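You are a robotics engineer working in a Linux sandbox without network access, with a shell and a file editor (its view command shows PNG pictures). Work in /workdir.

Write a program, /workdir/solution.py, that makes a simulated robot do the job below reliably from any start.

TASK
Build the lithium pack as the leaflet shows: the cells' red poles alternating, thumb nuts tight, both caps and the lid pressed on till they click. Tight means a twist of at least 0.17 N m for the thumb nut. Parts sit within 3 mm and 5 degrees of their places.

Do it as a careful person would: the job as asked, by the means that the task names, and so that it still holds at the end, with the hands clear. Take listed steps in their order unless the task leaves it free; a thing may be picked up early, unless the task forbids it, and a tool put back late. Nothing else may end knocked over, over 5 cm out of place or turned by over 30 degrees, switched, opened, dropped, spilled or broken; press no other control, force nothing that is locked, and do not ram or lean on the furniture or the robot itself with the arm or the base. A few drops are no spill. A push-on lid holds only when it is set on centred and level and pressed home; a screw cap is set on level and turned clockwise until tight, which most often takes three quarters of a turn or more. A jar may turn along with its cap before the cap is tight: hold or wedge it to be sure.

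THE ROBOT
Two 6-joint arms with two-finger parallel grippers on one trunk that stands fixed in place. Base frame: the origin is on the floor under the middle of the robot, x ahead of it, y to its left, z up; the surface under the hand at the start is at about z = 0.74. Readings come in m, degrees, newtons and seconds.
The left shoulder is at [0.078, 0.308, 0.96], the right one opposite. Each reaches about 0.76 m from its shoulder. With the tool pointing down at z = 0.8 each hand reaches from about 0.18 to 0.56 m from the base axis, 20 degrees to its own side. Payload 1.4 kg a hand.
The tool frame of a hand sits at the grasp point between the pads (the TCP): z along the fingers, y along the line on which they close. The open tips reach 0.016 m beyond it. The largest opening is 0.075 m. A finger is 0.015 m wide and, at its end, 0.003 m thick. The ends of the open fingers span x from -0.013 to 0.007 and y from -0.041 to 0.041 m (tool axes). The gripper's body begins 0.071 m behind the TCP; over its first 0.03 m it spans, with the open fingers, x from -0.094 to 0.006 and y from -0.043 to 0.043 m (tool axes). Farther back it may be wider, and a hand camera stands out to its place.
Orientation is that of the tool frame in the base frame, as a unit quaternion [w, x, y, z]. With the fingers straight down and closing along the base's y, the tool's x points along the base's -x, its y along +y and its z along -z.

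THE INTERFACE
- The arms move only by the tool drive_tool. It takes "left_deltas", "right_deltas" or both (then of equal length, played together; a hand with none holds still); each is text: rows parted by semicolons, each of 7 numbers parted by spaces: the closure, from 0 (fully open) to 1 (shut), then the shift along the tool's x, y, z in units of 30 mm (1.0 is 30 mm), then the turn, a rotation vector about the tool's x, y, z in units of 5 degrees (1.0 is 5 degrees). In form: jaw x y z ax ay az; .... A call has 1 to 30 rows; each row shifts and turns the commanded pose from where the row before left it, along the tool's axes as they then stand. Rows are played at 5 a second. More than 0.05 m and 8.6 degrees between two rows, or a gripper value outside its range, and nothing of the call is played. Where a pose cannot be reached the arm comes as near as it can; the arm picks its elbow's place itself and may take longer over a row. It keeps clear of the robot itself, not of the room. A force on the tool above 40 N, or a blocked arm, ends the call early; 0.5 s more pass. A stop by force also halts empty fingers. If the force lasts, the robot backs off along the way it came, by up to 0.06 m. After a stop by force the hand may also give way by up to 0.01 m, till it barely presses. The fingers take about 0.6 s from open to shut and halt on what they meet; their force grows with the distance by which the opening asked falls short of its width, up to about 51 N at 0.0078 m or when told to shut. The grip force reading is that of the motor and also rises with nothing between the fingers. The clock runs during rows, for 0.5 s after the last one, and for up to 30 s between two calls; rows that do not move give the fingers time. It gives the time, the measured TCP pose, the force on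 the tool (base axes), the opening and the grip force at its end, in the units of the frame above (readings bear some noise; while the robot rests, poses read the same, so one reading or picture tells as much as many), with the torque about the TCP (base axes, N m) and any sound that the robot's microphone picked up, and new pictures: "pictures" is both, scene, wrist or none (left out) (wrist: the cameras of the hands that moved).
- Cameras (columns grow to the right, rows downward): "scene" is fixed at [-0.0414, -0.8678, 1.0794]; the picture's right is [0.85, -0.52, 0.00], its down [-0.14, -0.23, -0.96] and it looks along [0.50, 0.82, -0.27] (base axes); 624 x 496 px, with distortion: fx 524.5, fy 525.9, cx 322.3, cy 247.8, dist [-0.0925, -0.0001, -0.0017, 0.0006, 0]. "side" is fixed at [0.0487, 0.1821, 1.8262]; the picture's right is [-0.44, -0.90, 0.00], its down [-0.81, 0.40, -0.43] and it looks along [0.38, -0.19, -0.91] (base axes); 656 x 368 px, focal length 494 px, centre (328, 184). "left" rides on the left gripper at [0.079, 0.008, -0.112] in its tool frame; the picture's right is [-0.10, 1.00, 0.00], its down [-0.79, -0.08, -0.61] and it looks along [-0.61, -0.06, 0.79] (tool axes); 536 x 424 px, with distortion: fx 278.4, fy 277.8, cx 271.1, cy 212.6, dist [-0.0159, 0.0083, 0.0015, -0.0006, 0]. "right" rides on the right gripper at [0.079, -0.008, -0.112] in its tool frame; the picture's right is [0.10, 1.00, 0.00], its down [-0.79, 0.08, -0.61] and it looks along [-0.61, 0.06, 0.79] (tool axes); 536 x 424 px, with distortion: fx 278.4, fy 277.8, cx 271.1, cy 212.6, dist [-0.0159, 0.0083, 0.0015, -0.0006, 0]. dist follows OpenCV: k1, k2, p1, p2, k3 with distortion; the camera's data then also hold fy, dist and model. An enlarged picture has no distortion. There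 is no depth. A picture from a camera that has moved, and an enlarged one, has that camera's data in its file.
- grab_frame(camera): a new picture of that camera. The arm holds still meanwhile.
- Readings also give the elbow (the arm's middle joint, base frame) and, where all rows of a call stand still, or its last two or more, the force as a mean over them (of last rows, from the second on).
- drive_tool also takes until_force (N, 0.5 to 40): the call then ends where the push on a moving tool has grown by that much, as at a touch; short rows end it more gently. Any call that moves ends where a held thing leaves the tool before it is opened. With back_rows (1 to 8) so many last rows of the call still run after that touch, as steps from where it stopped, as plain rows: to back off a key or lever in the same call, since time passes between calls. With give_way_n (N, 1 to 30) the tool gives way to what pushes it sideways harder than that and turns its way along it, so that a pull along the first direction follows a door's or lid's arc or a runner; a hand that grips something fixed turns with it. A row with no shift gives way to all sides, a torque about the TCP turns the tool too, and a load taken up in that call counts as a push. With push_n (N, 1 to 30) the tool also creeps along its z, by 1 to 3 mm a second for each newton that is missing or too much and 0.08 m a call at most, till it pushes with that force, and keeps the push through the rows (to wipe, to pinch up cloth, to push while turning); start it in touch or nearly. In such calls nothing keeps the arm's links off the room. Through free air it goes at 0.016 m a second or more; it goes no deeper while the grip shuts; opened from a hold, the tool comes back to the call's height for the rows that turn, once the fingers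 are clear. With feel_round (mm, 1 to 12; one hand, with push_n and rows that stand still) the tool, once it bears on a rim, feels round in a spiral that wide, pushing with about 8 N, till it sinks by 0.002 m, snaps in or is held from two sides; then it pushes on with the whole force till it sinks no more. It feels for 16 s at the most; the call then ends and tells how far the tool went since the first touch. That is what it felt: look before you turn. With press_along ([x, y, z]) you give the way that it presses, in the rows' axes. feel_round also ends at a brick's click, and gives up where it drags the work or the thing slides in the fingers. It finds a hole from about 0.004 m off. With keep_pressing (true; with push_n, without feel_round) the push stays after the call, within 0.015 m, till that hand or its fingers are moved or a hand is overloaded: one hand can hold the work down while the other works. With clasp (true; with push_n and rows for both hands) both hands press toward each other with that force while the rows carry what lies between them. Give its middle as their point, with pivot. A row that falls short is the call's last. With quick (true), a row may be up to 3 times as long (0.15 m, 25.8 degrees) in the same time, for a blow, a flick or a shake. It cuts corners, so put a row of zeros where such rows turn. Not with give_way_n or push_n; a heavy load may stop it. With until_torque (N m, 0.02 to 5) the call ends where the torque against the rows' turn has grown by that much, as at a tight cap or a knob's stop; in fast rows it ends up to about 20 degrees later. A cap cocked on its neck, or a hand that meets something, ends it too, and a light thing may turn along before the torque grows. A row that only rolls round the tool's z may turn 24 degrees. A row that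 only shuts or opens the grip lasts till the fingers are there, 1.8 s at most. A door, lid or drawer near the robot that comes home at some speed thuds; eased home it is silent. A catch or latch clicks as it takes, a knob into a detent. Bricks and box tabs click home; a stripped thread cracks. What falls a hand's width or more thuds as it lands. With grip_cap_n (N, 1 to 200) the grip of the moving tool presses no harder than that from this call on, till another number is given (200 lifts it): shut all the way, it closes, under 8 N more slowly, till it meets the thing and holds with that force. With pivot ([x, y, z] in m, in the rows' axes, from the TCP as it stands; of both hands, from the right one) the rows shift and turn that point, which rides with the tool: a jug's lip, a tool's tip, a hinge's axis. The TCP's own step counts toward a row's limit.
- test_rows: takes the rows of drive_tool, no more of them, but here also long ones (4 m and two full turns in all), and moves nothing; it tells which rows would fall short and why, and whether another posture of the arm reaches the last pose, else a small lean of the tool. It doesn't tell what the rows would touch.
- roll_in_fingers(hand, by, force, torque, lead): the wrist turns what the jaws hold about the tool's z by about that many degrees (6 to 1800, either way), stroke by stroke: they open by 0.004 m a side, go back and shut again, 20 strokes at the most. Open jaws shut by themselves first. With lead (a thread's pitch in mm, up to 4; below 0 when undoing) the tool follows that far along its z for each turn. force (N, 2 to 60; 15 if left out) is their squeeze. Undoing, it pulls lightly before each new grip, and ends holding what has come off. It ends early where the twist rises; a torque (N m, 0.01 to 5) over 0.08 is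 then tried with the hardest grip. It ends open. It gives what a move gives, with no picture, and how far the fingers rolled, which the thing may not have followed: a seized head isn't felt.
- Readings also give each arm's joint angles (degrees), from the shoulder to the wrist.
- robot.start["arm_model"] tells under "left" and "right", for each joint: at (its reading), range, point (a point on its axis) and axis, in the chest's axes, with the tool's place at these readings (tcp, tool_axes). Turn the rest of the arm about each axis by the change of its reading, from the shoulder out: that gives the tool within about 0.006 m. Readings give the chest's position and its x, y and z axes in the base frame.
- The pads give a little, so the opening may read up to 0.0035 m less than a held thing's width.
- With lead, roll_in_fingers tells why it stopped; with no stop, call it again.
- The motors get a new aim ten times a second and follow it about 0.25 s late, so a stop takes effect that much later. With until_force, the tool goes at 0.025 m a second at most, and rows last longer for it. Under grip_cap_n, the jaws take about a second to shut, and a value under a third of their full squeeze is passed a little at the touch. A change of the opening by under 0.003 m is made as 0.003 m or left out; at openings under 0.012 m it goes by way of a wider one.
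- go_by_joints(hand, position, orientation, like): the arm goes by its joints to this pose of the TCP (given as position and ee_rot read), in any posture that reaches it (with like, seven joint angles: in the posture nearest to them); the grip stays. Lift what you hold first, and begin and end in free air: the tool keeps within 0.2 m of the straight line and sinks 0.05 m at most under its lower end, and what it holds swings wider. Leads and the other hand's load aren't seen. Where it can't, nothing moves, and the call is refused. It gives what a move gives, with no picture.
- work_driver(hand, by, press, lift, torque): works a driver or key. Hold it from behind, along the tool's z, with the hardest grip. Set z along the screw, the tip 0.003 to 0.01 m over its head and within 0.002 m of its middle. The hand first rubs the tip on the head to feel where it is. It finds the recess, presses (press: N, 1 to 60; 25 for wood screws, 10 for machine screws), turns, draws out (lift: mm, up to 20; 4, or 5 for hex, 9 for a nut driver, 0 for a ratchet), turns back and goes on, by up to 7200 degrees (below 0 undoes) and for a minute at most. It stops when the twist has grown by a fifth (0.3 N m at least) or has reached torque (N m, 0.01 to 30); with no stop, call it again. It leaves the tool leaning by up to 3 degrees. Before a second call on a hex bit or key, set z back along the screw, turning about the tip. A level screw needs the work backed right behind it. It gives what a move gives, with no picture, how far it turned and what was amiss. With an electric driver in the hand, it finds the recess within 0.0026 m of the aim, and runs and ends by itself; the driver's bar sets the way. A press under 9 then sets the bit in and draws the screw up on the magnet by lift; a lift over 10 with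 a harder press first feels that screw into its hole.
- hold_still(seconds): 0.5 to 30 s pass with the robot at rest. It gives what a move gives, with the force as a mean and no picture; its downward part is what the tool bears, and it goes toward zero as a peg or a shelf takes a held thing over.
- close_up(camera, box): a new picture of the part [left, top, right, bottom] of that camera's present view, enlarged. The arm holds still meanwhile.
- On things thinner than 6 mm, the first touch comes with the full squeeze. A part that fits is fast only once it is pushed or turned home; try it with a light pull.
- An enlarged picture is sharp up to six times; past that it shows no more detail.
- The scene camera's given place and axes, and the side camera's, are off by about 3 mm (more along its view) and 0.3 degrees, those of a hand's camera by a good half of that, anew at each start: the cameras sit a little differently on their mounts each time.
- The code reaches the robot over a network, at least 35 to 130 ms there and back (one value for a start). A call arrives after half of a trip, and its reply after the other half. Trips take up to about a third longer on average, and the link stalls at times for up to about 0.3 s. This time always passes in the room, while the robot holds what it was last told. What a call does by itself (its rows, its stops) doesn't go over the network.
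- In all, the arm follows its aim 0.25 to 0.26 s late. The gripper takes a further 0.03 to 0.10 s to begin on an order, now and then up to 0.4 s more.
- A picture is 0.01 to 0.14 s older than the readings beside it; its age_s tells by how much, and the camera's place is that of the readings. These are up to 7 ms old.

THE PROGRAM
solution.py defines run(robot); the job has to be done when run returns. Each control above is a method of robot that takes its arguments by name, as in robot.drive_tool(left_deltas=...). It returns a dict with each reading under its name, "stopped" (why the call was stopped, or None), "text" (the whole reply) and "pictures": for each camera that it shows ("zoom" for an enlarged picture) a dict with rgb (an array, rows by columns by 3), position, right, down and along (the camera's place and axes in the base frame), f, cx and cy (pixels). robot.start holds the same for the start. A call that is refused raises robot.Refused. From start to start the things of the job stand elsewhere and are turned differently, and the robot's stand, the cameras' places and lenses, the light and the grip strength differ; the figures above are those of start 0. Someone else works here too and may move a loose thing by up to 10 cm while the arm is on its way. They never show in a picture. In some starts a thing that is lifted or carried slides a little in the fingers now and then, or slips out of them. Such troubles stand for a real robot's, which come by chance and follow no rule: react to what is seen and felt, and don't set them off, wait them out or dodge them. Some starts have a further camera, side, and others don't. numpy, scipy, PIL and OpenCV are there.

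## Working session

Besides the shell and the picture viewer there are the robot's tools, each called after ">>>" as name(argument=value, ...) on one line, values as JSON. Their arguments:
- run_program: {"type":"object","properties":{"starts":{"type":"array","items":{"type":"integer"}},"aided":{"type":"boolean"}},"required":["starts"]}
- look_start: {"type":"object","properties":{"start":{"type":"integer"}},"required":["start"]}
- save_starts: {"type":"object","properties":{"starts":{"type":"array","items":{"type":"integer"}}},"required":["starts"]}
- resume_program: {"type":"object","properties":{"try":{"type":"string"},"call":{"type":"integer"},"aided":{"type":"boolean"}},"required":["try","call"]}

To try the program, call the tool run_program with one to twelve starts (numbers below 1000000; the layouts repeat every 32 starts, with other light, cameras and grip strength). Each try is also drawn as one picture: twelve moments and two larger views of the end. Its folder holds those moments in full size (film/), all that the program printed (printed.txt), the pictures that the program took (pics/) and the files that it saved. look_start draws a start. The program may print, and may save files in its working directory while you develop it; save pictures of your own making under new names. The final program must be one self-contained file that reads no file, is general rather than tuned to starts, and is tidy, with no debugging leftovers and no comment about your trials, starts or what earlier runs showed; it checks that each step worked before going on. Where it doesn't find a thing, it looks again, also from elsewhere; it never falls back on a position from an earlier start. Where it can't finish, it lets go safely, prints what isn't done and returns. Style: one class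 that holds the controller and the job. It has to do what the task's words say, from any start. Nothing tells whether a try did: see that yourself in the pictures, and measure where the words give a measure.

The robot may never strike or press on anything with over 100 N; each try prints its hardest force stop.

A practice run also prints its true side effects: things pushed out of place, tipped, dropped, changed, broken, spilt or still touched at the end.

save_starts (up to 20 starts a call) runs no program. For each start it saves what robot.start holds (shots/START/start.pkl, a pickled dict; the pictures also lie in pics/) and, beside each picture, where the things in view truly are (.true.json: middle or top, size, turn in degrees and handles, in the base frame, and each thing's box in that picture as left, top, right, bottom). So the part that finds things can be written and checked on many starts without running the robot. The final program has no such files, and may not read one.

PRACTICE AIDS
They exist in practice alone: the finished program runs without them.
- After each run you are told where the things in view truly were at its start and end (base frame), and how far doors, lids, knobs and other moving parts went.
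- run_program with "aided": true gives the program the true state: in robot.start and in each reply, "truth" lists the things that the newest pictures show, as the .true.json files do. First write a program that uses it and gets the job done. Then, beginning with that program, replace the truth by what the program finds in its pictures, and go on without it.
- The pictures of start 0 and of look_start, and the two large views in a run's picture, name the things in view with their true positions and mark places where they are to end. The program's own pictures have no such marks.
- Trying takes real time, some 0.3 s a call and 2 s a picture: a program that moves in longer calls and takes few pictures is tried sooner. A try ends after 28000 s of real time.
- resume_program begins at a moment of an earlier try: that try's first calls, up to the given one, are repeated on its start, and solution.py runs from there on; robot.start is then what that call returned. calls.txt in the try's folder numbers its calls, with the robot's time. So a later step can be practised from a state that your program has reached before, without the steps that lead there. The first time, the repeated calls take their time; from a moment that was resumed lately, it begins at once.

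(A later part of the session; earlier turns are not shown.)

```bash
cd /workdir && cat src/60_class.py
```

```text
# ---------------------------------------------------------------- the controller and the job

ON_TABLE, MISFIT = scatter(0, 0, 0.25, 0.1, 0.1, 0), scatter(0.3, 0.3, 0.6, 0.25, 0.25, 0.25)
# How a thing may have moved unseen: in the fingers (which keep a round one aligned), on another thing, on the table.
SLIDE, ROUND_SLIDE = scatter(3, 3, 5, 4, 4, 4), scatter(2, 2, 4, 0.7, 0.7, 0.7)
JOG, PUSH = scatter(2, 2, 3, 2, 2, 3), scatter(7, 7, 0, 0, 0, 7)
OFFSETS, PLAY, SAG, STAND, MOUNT = (slice(k, k + 6) for k in range(0, 30, 6))
ARM_ERRORS = np.r_[np.array([0.3, 0.5, 0.35, 4, 1.3, 3.2, 0.06, 0.08, 0.05, 0.08, 0.08, 0.1, 0, 0.02, 0.05, 0.08, 0.17, 0]) * DEG,
                   np.sqrt(np.diag(scatter(20, 6, 4, 0.17, 0.55, 0.28))), np.sqrt(np.diag(scatter(1.3, 1.3, 2.2, 0.2, 0.2, 0.2)))]
USUAL_SAG, USUAL_STAND = np.array([[0, 0.08, 0.07, 0.7, 1.06, 0], [0, 0, 0, 0, -0.88, 0]]) * DEG
BACKLASH = np.array([0.12, 0, 0, 0, 0.05, 0.02]) * DEG
# Viewpoints of the left hand (x, y, z, yaw, outward tilt); the right hand's are mirrored.
VIEWPOINTS = [(0.25, 0.10, 1.00, -10, -8), (0.33, 0.11, 1.00, -20, 14), (0.34, 0.27, 0.98, -100, 0), (0.38, 0.38, 1.00, 10, 16),
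              (0.33, 0.27, 0.98, 80, 0), (0.25, 0.42, 1.00, 25, -8)]
PARKED = (0.20, 0.50, 1.00, 50, 0)
by_cost = attrgetter("cost")


class PackBuilder:
    def __init__(self, robot):
        self.robot = robot
        self.shapes = {kind: assemble(solids) for kind, solids in SOLIDS.items()}
        self.skins = {kind: skin(solids) for kind, solids in SOLIDS.items()}
        self.hands = [self.new_hand(name, number) for number, name in enumerate(("left", "right"))]
        kinds = [kind for kind, count in STOCK.items() for _ in range(count)]
        self.things = [Record(name=f"{kind} {k}", kind=kind, parent=None, pose=np.eye(4), known=False, lost=False, trace=None, misses=0,
                              columns=slice(60 + 6 * k, 66 + 6 * k)) for k, kind in enumerate(kinds)]
        self.case, self.rack = self.things[:2]
        self.body = Record(name="body", kind="body", parent=None, pose=np.eye(4))
        self.covariance = np.zeros((60 + 6 * len(kinds),) * 2)
        self.seats = [Record(name=f"{kind} at ({x}, {y})", kind=kind, pose=planar(x * MM, y * MM, z * MM, yaw * DEG),
                             part=None, fast=False, done=False) for kind, x, y, z, yaw in LEAFLET]
        self.table, self.clicked, self.tried, self.dice = None, False, [], np.random.default_rng(0)
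        self.doubt_arms()

    def new_hand(self, name, number):
        start = self.robot.start
        points = np.array(start["arm_model"][name]["point"]) + start["chest position"]
        hand = Record(name=name, side=1 - 2 * number, base=np.r_[points[0, :2], points[1, 2]], parent=None, held=None,
                      columns=slice(30 * number, 30 * number + 30), errors=np.zeros(30), lash=np.zeros(6), trim=np.zeros(6), weight=0.0,
                      aim=self.reading(start, name), opening=start[name + "_opening"], jaw=0.0, white=None,
                      posture=start[name + "_joint angles"], adrift=False)
        hand.mount = inv(hand.aim) @ self.picture_pose(start["pictures"][name])
        hand.joints = hand.wanted = joints_for(hand.base, hand.aim)
        return hand

    @staticmethod
    def reading(reply, name):
        return rigid(reply[name + "_position"], Rotation.from_quat(np.roll(reply[name + "_ee_rot"], -1)).as_rotvec())

    @staticmethod
    def picture_pose(picture):
        axes = np.c_[picture["right"], picture["down"], picture["along"]]
        return rigid(picture["position"], Rotation.from_matrix(axes).as_rotvec())

    def of_kind(self, kind):
        return [thing for thing in self.things if thing.kind == kind]

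    # ------------------------------------------------------------ the filter

    def doubt_arms(self):
        """Starts the arms' errors afresh: large in each joint, but small at the tool in a usual pose."""
        self.covariance[:] = 0
        for hand in self.hands:
            hand.errors[:] = 0
            hand.errors[SAG], hand.errors[STAND] = USUAL_SAG, USUAL_STAND
            self.covariance[hand.columns, hand.columns] = np.diag(ARM_ERRORS**2)
            now, hand.joints = hand.joints, joints_for(hand.base, rigid(hand.base + [0.32, 0, -0.1]) @ DOWN)
            self.refresh(hand)
            rows = (adjoint(inv(hand.pose)) @ hand.jacobian)[:3]
            shared = self.covariance @ rows.T
            self.covariance -= shared @ solve(rows @ shared + np.eye(3) * (2 * MM)**2, shared.T)
            self.joints_now(hand, now)

    def loads(self, hand, joints):
        """The torques on the joints from the arm itself, and from what the hand bears."""
        frames = chain(hand.base, joints)
        middle = apply(hand.held.pose, np.array([[0, 0, 0.05]])) if hand.held else np.zeros((1, 3))
        return own_torques(frames), torques(frames, apply(frames[..., 6, :, :], middle)[..., 0, :], hand.weight)

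    def bend(self, hand, joints):
        """By how much the true joint angles exceed their readings."""
        return hand.errors[OFFSETS] + hand.errors[PLAY] + hand.lash + hand.errors[SAG] * sum(self.loads(hand, joints))

    @staticmethod
    def stand(hand):
        return rigid(hand.base) @ motion(hand.errors[STAND]) @ rigid(-hand.base)

    def refresh(self, hand):
        """Works out the true tool and camera poses, and how they depend on the arm's errors."""
        frames = self.stand(hand) @ chain(hand.base, hand.joints + self.bend(hand, hand.joints))
        hand.pose, hand.camera = frames[6], frames[6] @ hand.mount @ motion(hand.errors[MOUNT])
        axes = (frames[:6, :3, :3] @ AXES[..., None])[..., 0]
        screws = np.c_[np.cross(frames[:6, :3, 3], axes), axes].T
        hand.jacobian = np.zeros((6, len(self.covariance)))
        hand.jacobian[:, hand.columns][:, :24] = np.c_[screws, screws, screws * sum(self.loads(hand, hand.joints)),
                                                       adjoint(rigid(hand.base))]

    def joints_now(self, hand, joints):
        """Takes in new joint readings; the play in the joints is the less known the more they moved."""
        moved = abs(joints - hand.joints)
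        kept = np.exp(-moved.sum() / 0.6 - moved / (1.0 * DEG))
        columns = np.arange(len(self.covariance))[hand.columns][PLAY]
        hand.errors[PLAY] *= kept
        self.covariance[columns] *= kept[:, None]
        self.covariance[:, columns] *= kept
        self.covariance[columns, columns] += (1 - kept**2) * ARM_ERRORS[PLAY]**2
        hand.lash = np.clip(hand.lash + hand.joints - joints, -BACKLASH, BACKLASH)
        hand.joints = joints
        self.refresh(hand)

    def world(self, thing):
        return self.world(thing.parent) @ thing.pose if thing.parent else thing.pose

    def jacobian(self, thing):
        """How a thing's place in the world depends on the filter's state."""
        if hasattr(thing, "jacobian"):
            return thing.jacobian
        rows = self.jacobian(thing.parent).copy() if thing.parent else np.zeros((6, len(self.covariance)))
        if thing.columns:
            rows[:, thing.columns] = adjoint(self.world(thing))
        return rows

    def attach(self, thing, parent, pose, spread):
        """Gives a thing a new parent (the table, a hand, the rack or the case) and pose on it."""
        thing.parent, thing.pose, thing.known, thing.misses = parent, pose, True, 0
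        self.covariance[thing.columns] = self.covariance[:, thing.columns] = 0
        self.loosen(thing, spread)

    def hand_over(self, thing, parent, ideal, kept, spread, frame=np.eye(4)):
        """Passes a thing to a new parent.  Seen at a frame on it, only the kept parts of its offset from an ideal pose remain."""
        place = self.world(thing) @ frame
        offset = twist(inv((self.world(parent) if parent else np.eye(4)) @ ideal @ frame) @ place) * kept
        change = np.eye(len(self.covariance))
        change[thing.columns] = (adjoint(frame) @ np.diag(kept) @ adjoint(inv(place))
                                 @ (self.jacobian(thing) - (self.jacobian(parent) if parent else 0)))
        self.covariance = change @ self.covariance @ change.T
        thing.parent, thing.pose = parent, ideal @ frame @ motion(offset) @ inv(frame)
        self.loosen(thing, adjoint(frame) @ spread @ adjoint(frame).T)

    def loosen(self, thing, spread):
        self.covariance[thing.columns, thing.columns] += free_motions(thing.kind, spread)

    def slack(self, thing):
        """How a thing may have moved unseen, in its own axes."""
        if thing.parent in self.hands:
            return own_axes(self.world(thing), ROUND_SLIDE if thing.kind in ROUND else SLIDE)
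        return own_axes(self.world(thing), JOG if thing.parent else PUSH)

    def foresee(self, hand, thing):
        """A thing's pose in the camera, with its dependence on the state."""
        rows = self.jacobian(thing) - hand.jacobian
        rows[:, hand.columns][:, MOUNT] -= adjoint(hand.camera)
        return inv(hand.camera) @ self.world(thing), adjoint(inv(self.world(thing))) @ rows

    def correct(self, rows, fit):
        """Updates the whole state by one thing's fit."""
        shared = self.covariance @ rows.T
        gain = shared @ inv(np.eye(6) + fit.information @ rows @ shared)
        change = gain @ fit.pull
        self.covariance -= gain @ fit.information @ shared.T
        self.covariance = (self.covariance + self.covariance.T) / 2
        for thing in self.things:
            thing.pose = thing.pose @ motion(change[thing.columns])
        for hand in self.hands:
            hand.errors += change[hand.columns]
            self.refresh(hand)

    def touch(self, part, excess):
        """Takes in that a held part stands on the pack, lower by an excess than it was thought to be."""
        if abs(excess) > 2 * MM:
            self.loosen(part, self.slack(part) / 4)
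        information = np.outer(np.r_[Z, 0, 0, 0], np.r_[Z, 0, 0, 0]) / MM**2
        self.correct(adjoint(inv(self.world(part))) @ (self.jacobian(part) - self.jacobian(self.case)),
                     Record(information=information, pull=-excess * information[2]))

    # ------------------------------------------------------------ seeing

    def take_picture(self, hand, box=None):
        if box is None:
            picture = self.robot.grab_frame(camera=hand.name)["pictures"][hand.name]
        else:
            picture = self.robot.close_up(camera=hand.name, box=[int(v) for v in box])["pictures"]["zoom"]
        return self.develop(hand, picture)

    def develop(self, hand, picture):
        rgb, lens = picture["rgb"], np.array([picture["f"], picture.get("fy", picture["f"]), picture["cx"] - 0.5, picture["cy"] - 0.5])
        if "dist" in picture:
            matrix = np.array([[lens[0], 0, lens[2]], [0, lens[1], lens[3]], [0, 0, 1]])
            rgb = cv2.undistort(rgb, matrix, np.array(picture["dist"], float))
        return Record(hand=hand, lens=lens, rgb=rgb.astype(np.float32), raw=rgb, opening=hand.opening, seen=[],
                      whole=(np.zeros(2, int), np.array(rgb.shape[1::-1])),
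                      joints=joints_for(hand.base, self.picture_pose(picture) @ inv(hand.mount)))

    def prepare(self, view):
        """Sorts a picture's colours and masks out the gripper."""
        hand = view.hand
        self.joints_now(hand, view.joints)
        view.shades = shades(view.raw, hand.white)
        view.gripper = assemble(gripper_solids(view.opening))
        items = [(view.gripper, inv(hand.camera) @ hand.pose)] + self.items(view, [hand.held] if hand.held else [])
        view.blocked = self.widen(render(view.lens, view.whole, items).owner == 0, 3 + view.lens[0] / 280)

    @staticmethod
    def widen(mask, pixels):
        return cv2.dilate(mask.astype(np.uint8), np.ones((2 * int(pixels) + 1,) * 2, np.uint8)) > 0

    def items(self, view, things):
        return [(self.shapes[thing.kind], inv(view.hand.camera) @ self.world(thing)) for thing in things]

    def others(self, thing=None):
        """The known things but for this one and what rides on it."""
        return [t for t in self.things if t.known and t is not thing and (thing is None or t.parent is not thing)]

    def riders(self, thing):
        return [t for t in self.things if t.parent is thing]

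    def surface(self, thing, company):
        """The skin of a thing together with that of others, in its axes, less what they cover of each other."""
        members = [(other.kind, inv(self.world(thing)) @ self.world(other)) for other in [thing] + company]
        points = np.vstack([np.c_[apply(pose, self.skins[kind][:, :3]), self.skins[kind][:, 3:6] @ pose[:3, :3].T, self.skins[kind][:, 6:]]
                            for kind, pose in members])
        for kind, pose in members * bool(company):
            ahead = apply(inv(pose), points[:, :3] + np.multiply.outer((0.005, 0.017), points[:, 3:6])) / MM
            for dx, dy, z0, z1, x, y in BOXES[kind]:
                bare = (abs(ahead - (x, y, (z0 + z1) / 2)) > np.array([dx, dy, z1 - z0]) / 2).any(2).all(0)
                points, ahead = points[bare], ahead[:, bare]
        return points

    def marks(self, view, thing, pose, reach):
        """The outline of a thing at a pose, as far as nothing hides it."""
        if thing.kind == "fingers":
            shape, around, blocked = view.gripper, [], np.zeros_like(view.blocked)
            blocked[int(view.lens[3]) + 25:] = True
        else:
            shape, blocked = self.shapes[thing.kind], view.blocked
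            around = [(self.shapes[t.kind], pose @ t.pose) for t in self.riders(thing)] + self.items(view, self.others(thing) + [self.body])
        pixels = project(view.lens, apply(pose, shape.corners))
        low, high = np.clip([pixels.min(0) - 7 - reach, pixels.max(0) + 8 + reach], 1, view.whole[1] - 1).astype(int)
        if (high - low).min() < 12:
            return None
        scene = render(view.lens, (low, high), [(shape, pose)] + around, 2 if view.lens[0] < 500 else 1)
        marks = outline(view, shape, pose, scene, blocked, reach)
        marks.pose = pose
        return marks if marks.sharp.sum() >= 6 else None

    def align(self, view, thing, guess, spread, step, reach):
        """Fits a thing's edges to the picture, starting a small motion away from its guessed pose."""
        marks, size = None, np.diag([1, 1, 1] + [0.7 * norm(np.ptp(self.shapes.get(thing.kind, view.gripper).corners, axis=0))] * 3)
        for reach in [r for r in (36, 24, 16, 10, 6) if r < 1.3 * reach] + [4, 3]:
            pose = guess @ motion(step)
            if marks is None or norm(size @ twist(inv(marks.pose) @ pose)) * view.lens[0] > 2.5 * pose[2, 3] or reach == 4 < marks.reach / 2:
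                marks = self.marks(view, thing, pose, reach)
                if marks is None:
                    return None
                marks.reach = reach
            target, found = find_edges(view, marks, pose, reach)
< truncated lines 258-341 >
...on(steps)), PUSH / 2, 100))
                 for pose in [np.eye(4), *found @ planar(np.array([0, -50, 50, -100, 100]) * MM, 0)]]
        self.case.pose = self.case.pose @ max(found, key=merit)
        self.loosen(self.case, PUSH / 4)

    def track_fingers(self, view):
        """The open fingers show how the camera sits on the hand."""
        fingers = Record(name="fingers", kind="fingers", parent=view.hand, pose=np.eye(4), columns=None)
        guess, rows = self.foresee(view.hand, fingers)
        fit = self.align(view, fingers, guess, 3 * rows @ self.covariance @ rows.T, np.zeros(6), 9)
        if fit and fit.quality > 0.5:
            self.correct(rows, blurred(fit, scatter(0.8, 0.8, 0.8, 1, 1, 1)))

    def discover(self, view, thing, farthest=0.82):
        """Searches the picture's unexplained part for a thing whose place is not known."""
        paints, sign, radius = (LOST_SIGNS if thing.lost else SIGNS)[thing.kind]
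        paints, pitch, last = list(map(PAINTS.index, paints.split())), max(4, radius / 5) * MM, thing.pose
        nearest = 0.13 if self.table is None else self.table[0, 0] - 0.03
        spots = np.stack(np.meshgrid(np.arange(nearest, farthest, pitch), np.arange(-0.72, 0.72, pitch), TABLE + sign[2] * MM), -1)[:, :, 0]
        hidden = self.hidden(view, thing, False, paints if thing.lost else range(len(PAINTS)))
        seen = apply(inv(view.hand.camera), spots)
        shade, inside = pick(np.where(hidden, -1, view.shades), project(view.lens, seen))
        near = np.any([norm(spots[..., :2] - hand.base[:2], axis=2) < 0.74 for hand in self.hands], 0) & (norm(seen, axis=2) < 0.62)
        likeness = LIKENESS[shade][..., paints].max(-1) * (inside & (shade >= 0) & near)
        patch = np.subtract(*(cv2.GaussianBlur(likeness, (0, 0), radius * MM / pitch * k) for k in (0.5, 1.6)))
        peaks = np.argwhere((patch > 0.15) & (patch == cv2.dilate(patch, np.ones((7, 7)))))
        for row, column in sorted(peaks, key=lambda peak: -patch[tuple(peak)])[:6]:
            finds, places = [], list(self.places(view, thing, spots[row, column], hidden))
            for pose, spread in places + [(last, 4 * PUSH + ON_TABLE)] * (thing is self.case and thing.trace is not None):
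                if thing in (self.case, self.rack) and np.cos(heading(pose) - heading(last)) < 0:
                    pose = pose @ planar(0, 0, 0, np.pi)
                self.attach(thing, None, pose, spread)
                if thing.kind in ("case", "cell") and not self.riders(thing):
                    self.face(thing, [view])
                guess, rows = self.foresee(view.hand, thing)
                reach = view.lens[0] / (9 if thing is self.case else 30)
                fit = self.align(view, thing, guess, rows @ self.covariance @ rows.T, np.zeros(6), reach)
                if fit and fit.count >= 20 and self.plausible(view, thing, fit):
                    finds.append(Record(cost=fit.length * (0.6 - fit.quality), pose=thing.pose, spread=spread, rows=rows, fit=fit))
            if finds:
                best = min(finds, key=by_cost)
                self.attach(thing, None, best.pose, best.spread)
                self.correct(best.rows, best.fit)
                for rider in self.riders(thing):
                    rider.known = True
                view.seen.append(thing)
                return True
        thing.pose, thing.known = last, False
        return False

    def find_seated(self, view, thing):
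        """A lost part may have dropped into the seat that is being filled."""
        seat, last = min(self.seats, key=attrgetter("done")), thing.pose
        if thing.lost and seat.kind == thing.kind and not seat.part and self.case.known:
            self.attach(thing, self.case, self.goal(seat), JOG / 2)
            guess, rows = self.foresee(view.hand, thing)
            fit = self.align(view, thing, guess, rows @ self.covariance @ rows.T, np.zeros(6), 6)
            if fit and fit.count >= 20 and min(fit.quality, fit.weakest + 0.1) > 0.75:
                self.correct(rows, fit)
                seat.part, thing.lost = thing, False
                return True
            thing.pose, thing.parent, thing.known = last, None, False
        return False

    def find_tipped(self, view, thing):
        """A lost lid may lie on its side, with its label up."""
        if thing.lost and thing.kind == "lid":
            thing.kind, thing.lost = "tipped lid", False
            if not self.discover(view, thing):
                thing.kind, thing.lost = "lid", True
        return thing.known

    def places(self, view, thing, spot, hidden):
        """The poses at which a thing fills a patch seen towards a spot.  A lost part may rest in any way, also on other things."""
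        _, sign, radius = (LOST_SIGNS if thing.lost else SIGNS)[thing.kind]
        eye, points = view.hand.camera[:3, 3], self.surface(thing, self.riders(thing))
        decks = [other for other in self.others(thing) if thing.lost and other.kind in DECKS and (other is self.case) == (thing.kind == "lid")]
        for rest, deck in product(GRIPS[thing.kind].rests if thing.lost else [np.eye(4)], [None] + decks):
            middle = apply(rest, np.array([sign]) * MM)[0]
            level = self.world(deck)[2, 3] + DECKS[deck.kind] * MM if deck else TABLE
            origin, rest = rigid(eye + (spot - eye) * (eye[2] - level - middle[2]) / (eye[2] - spot[2])), rigid(-middle) @ rest
            if deck and apart(thing.kind, origin @ rest, deck.kind, self.world(deck)) > MM:
                continue
            ground = scatter(0, 0, 4, 6, 6, 0) if deck else ON_TABLE
            roam = scatter(radius / 2, radius / 2, 0, 0, 0, 120 * (thing.kind not in ROUND or abs(rest[2, 2]) < 0.5)) + ground * bool(deck)
            seen = inv(view.hand.camera) @ origin
            step = motion(best_step(lambda steps: agreement(view, points, seen @ motion(steps) @ rest, hidden)[0], roam, 900))
            merit, covered, whole = agreement(view, points, seen @ step @ rest, hidden)
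            if covered > 0.6 * whole and merit > 0.15 * covered:
                for yaw in (0, 180, 90, -90)[:1 if abs(rest[2, 2]) > 0.5 else 4 if thing.kind in ROUND else 2]:
                    pose = origin @ step @ planar(0, 0, 0, yaw * DEG) @ rest
                    yield pose, own_axes(pose, scatter(15, 15, 0, 0, 0, 15) + ground)

    def plausible(self, view, thing, fit):
        """Whether a fit counts as a find.

        The lid's handle is shorter than its label.  A small part has bare table round it, unlike its drawing on the leaflet."""
        if thing.kind == "lid":
            handle = self.widen(render(view.lens, view.whole, [(self.shapes["lid"], fit.pose)]).owner == 0, 2)
            merit, covered, _ = agreement(view, self.skins["lid"], fit.pose @ planar(np.array([-0.07, 0.07]), 0), view.blocked | handle)
            if (merit > 0.1 * covered + 20).any():
                return False
        if thing.kind not in SMALL:
            return fit.quality > 0.6 and fit.weakest > 0.4
        middle = planar(*footprint(thing.kind, view.hand.camera @ fit.pose)[0], TABLE, np.arange(40) * 9 * DEG)
        ring = apply(inv(view.hand.camera) @ middle, np.array([[0.016, 0, 0], [0.022, 0, 0]]))
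        shade, inside = pick(np.where(self.hidden(view, None, False), -1, view.shades), project(view.lens, ring))
        shade = shade[inside & (shade >= 0)]
        grounds = [0] if self.world(thing)[0, 3] > 0.53 else [0, PAINTS.index("white")]
        bare = LIKENESS[shade][:, grounds].max(1).mean() > 0.65 - 0.15 * thing.lost if len(shade) > 15 else thing.lost
        return bare and fit.quality > 0.75 - 0.1 * thing.lost - 0.1 * (view.lens[0] > 500)

    def forget(self, thing):
        """Gives up a thing's place; after the survey, a light part counts as lost and may have toppled."""
        thing.pose, thing.parent, thing.known, thing.kind = self.world(thing), None, False, thing.kind.removeprefix("tipped ")
        if not thing.lost:
            thing.trace = thing.pose[:2, 3]
        thing.lost = thing.kind in TOPPLING and self.table is not None
        for seat in self.seats:
            if seat.part is thing:
                seat.part, seat.fast, seat.done = None, False, False

    def evidence(self, view, thing, missed):
        """By how many those seen of a thing and its riders outnumber those that should show and do not."""
        return sum((t in view.seen) - (t in missed) for t in [thing] + self.riders(thing))

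    def study(self, view, farthest=0.82):
        """Follows the known things in a picture and searches it for the missing ones."""
        self.prepare(view)
        self.register(view)
        for thing in self.others():
            if thing.kind in SMALL and not thing.parent and self.clearance(thing.pose[None], CORE, [thing])[0] < -0.004:
                self.forget(thing)
        missed = [thing for thing in self.others()[::-1] if self.track(view, thing) is False]
        if self.case.known and self.evidence(view, self.case, missed) < -1:
            pack = [self.case] + self.riders(self.case)
            self.register_pack(view)
            view.seen = [thing for thing in view.seen if thing not in pack]
            missed = [thing for thing in missed if thing not in pack] + [thing for thing in pack if self.track(view, thing) is False]
        for thing in self.others():
            evidence = self.evidence(view, thing, missed)
            thing.misses = 0 if evidence > 0 else thing.misses + (evidence < 0)
            if thing.misses > 1 and not thing.parent and (thing is not self.rack or self.riders(thing)):
                self.forget(thing)
        for kind in STOCK:
            for thing in sorted(self.of_kind(kind), key=attrgetter("lost"), reverse=True):
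                if not (thing.known or thing.parent or self.find_tipped(view, thing) or self.discover(view, thing, farthest)
                        or self.find_seated(view, thing)):
                    break
        return view

    def shaken(self, view):
        """Whether a picture as a whole is off its place, as when the camera is not yet at rest."""
        self.prepare(view)
        scene = render(view.lens, view.whole, self.items(view, [t for t in self.others() if t.parent not in self.hands]), 0.25)
        rows, columns = np.nonzero(scene.owner >= 0)
        shifts = np.array(list(product(range(-24, 25, 6), repeat=2)))
        shade, inside = pick(np.where(view.blocked, -1, view.shades), 4 * np.c_[columns, rows] + shifts[:, None])
        inside &= shade >= 0
        merits = (LIKENESS[shade, scene.paint[rows, columns]] * inside).sum(1) / (inside.sum(1) + 100)
        return merits.max() > merits[len(shifts) // 2] + 0.08

    def look(self, hand):
        """Takes and studies a picture.  How a lost part rests is told from an enlarged one."""
        view = self.take_picture(hand)
        if self.shaken(view):
            self.drive(hand, np.zeros((2, 6)))
            view = self.take_picture(hand)
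        self.study(view)
        for thing in [thing for thing in view.seen if thing.lost]:
            pixels, size = project(view.lens, apply(self.foresee(hand, thing)[0], self.shapes[thing.kind].corners)), view.whole[1]
            half = size * np.clip(1.2 * (np.ptp(pixels, axis=0) / size).max(), 0.12, 0.5)
            middle = np.clip(pixels.mean(0), half, size - half)
            enlarged = self.take_picture(hand, np.r_[middle - half, middle + half])
            self.forget(thing)
            self.prepare(enlarged)
            thing.lost = not self.discover(enlarged, thing)
        return view

    def face(self, thing, views):
        """Turns the model of the case or of a cell so that its red marks lie where the pictures show them."""
        marks, votes = self.skins[thing.kind][self.skins[thing.kind][:, 7] == PAINTS.index("red")], np.zeros(2)
        for view in views:
            self.prepare(view)
            both = inv(view.hand.camera) @ thing.pose @ planar(0, 0, 0, np.array([0, np.pi]))
            votes += agreement(view, marks, both, self.hidden(view, thing, True))[0]
        if votes[1] > votes[0] + 15:
            thing.pose = thing.pose @ planar(0, 0, 0, np.pi)
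            self.covariance[thing.columns] *= np.tile([-1, -1, 1], 2)[:, None]
            self.covariance[:, thing.columns] *= np.tile([-1, -1, 1], 2)

    def map_table(self, views):
        """The usable table top: from its near edge, where it gets bright, as far as things stand on it."""
        ahead = np.arange(0.12, 0.4, 0.002)
        spots = np.stack(np.meshgrid(ahead, np.linspace(-0.35, 0.35, 71), TABLE), -1)[:, :, 0]
        sums = np.zeros((2, len(ahead)))
        for view in views:
            self.prepare(view)
            light = (view.raw[..., 1] / view.hand.white[1]) * ~self.hidden(view, None, False)
            light, inside = pick(light, project(view.lens, apply(inv(view.hand.camera), spots)))
            sums += (np.minimum(light, 0.8) * inside).sum(0), (inside & (light > 0)).sum(0)
        light = np.where(sums[1] > 3, sums[0] / (sums[1] + 1e-9), 0.4)
        edge, sideways = ahead[6 + (light[6:] - light[:-6]).argmax()], [self.world(thing)[1, 3] for thing in self.others()]
        self.table = np.array([[max(edge + 0.01, 0.175), min(sideways)], [edge + 0.38, max(sideways)]])

    def survey(self):
        """Pictures the table from both hands, learns the arms' errors and finds all parts."""
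        views = []
        for hand in self.hands:
            self.park(hand)
        for hand in self.hands:
            for viewpoint in VIEWPOINTS:
                self.travel(hand, self.viewpoint(hand, *viewpoint))
                views.append(self.take_picture(hand))
            self.park(hand)
        self.make_out(views)
        return views

    def make_out(self, views):
        now = [hand.joints for hand in self.hands]
        for hand in self.hands:
            pixels = np.vstack([view.raw[:170:4, ::4].reshape(-1, 3) for view in views if view.hand is hand]).astype(float)
            pixels = pixels[pixels[:, 0] > pixels[:, 2]]
            hand.white = np.median(pixels[pixels.sum(1) > np.percentile(pixels.sum(1), 55)], 0)
        for x, spacer in zip((-0.055, 0, 0.055), self.of_kind("spacer")):
            spacer.parent, spacer.pose = self.rack, rigid((x, 0, 0.008))
        for _ in range(2):
            self.doubt_arms()
            for thing in self.things:
                thing.known &= thing.kind not in SMALL
                self.loosen(thing, scatter(0.5, 1, 0.3, 0.3, 0.7, 0.5) if thing.parent else scatter(8, 8, 0, 0, 0, 4) + ON_TABLE)
            for view in views:
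                self.prepare(view)
                self.track_fingers(view)
                self.study(view, farthest=0.56)
        for view in views:
            self.study(view)
        if self.case.known:
            self.face(self.case, views)
        self.map_table(views)
        for hand, joints in zip(self.hands, now):
            self.joints_now(hand, joints)
```

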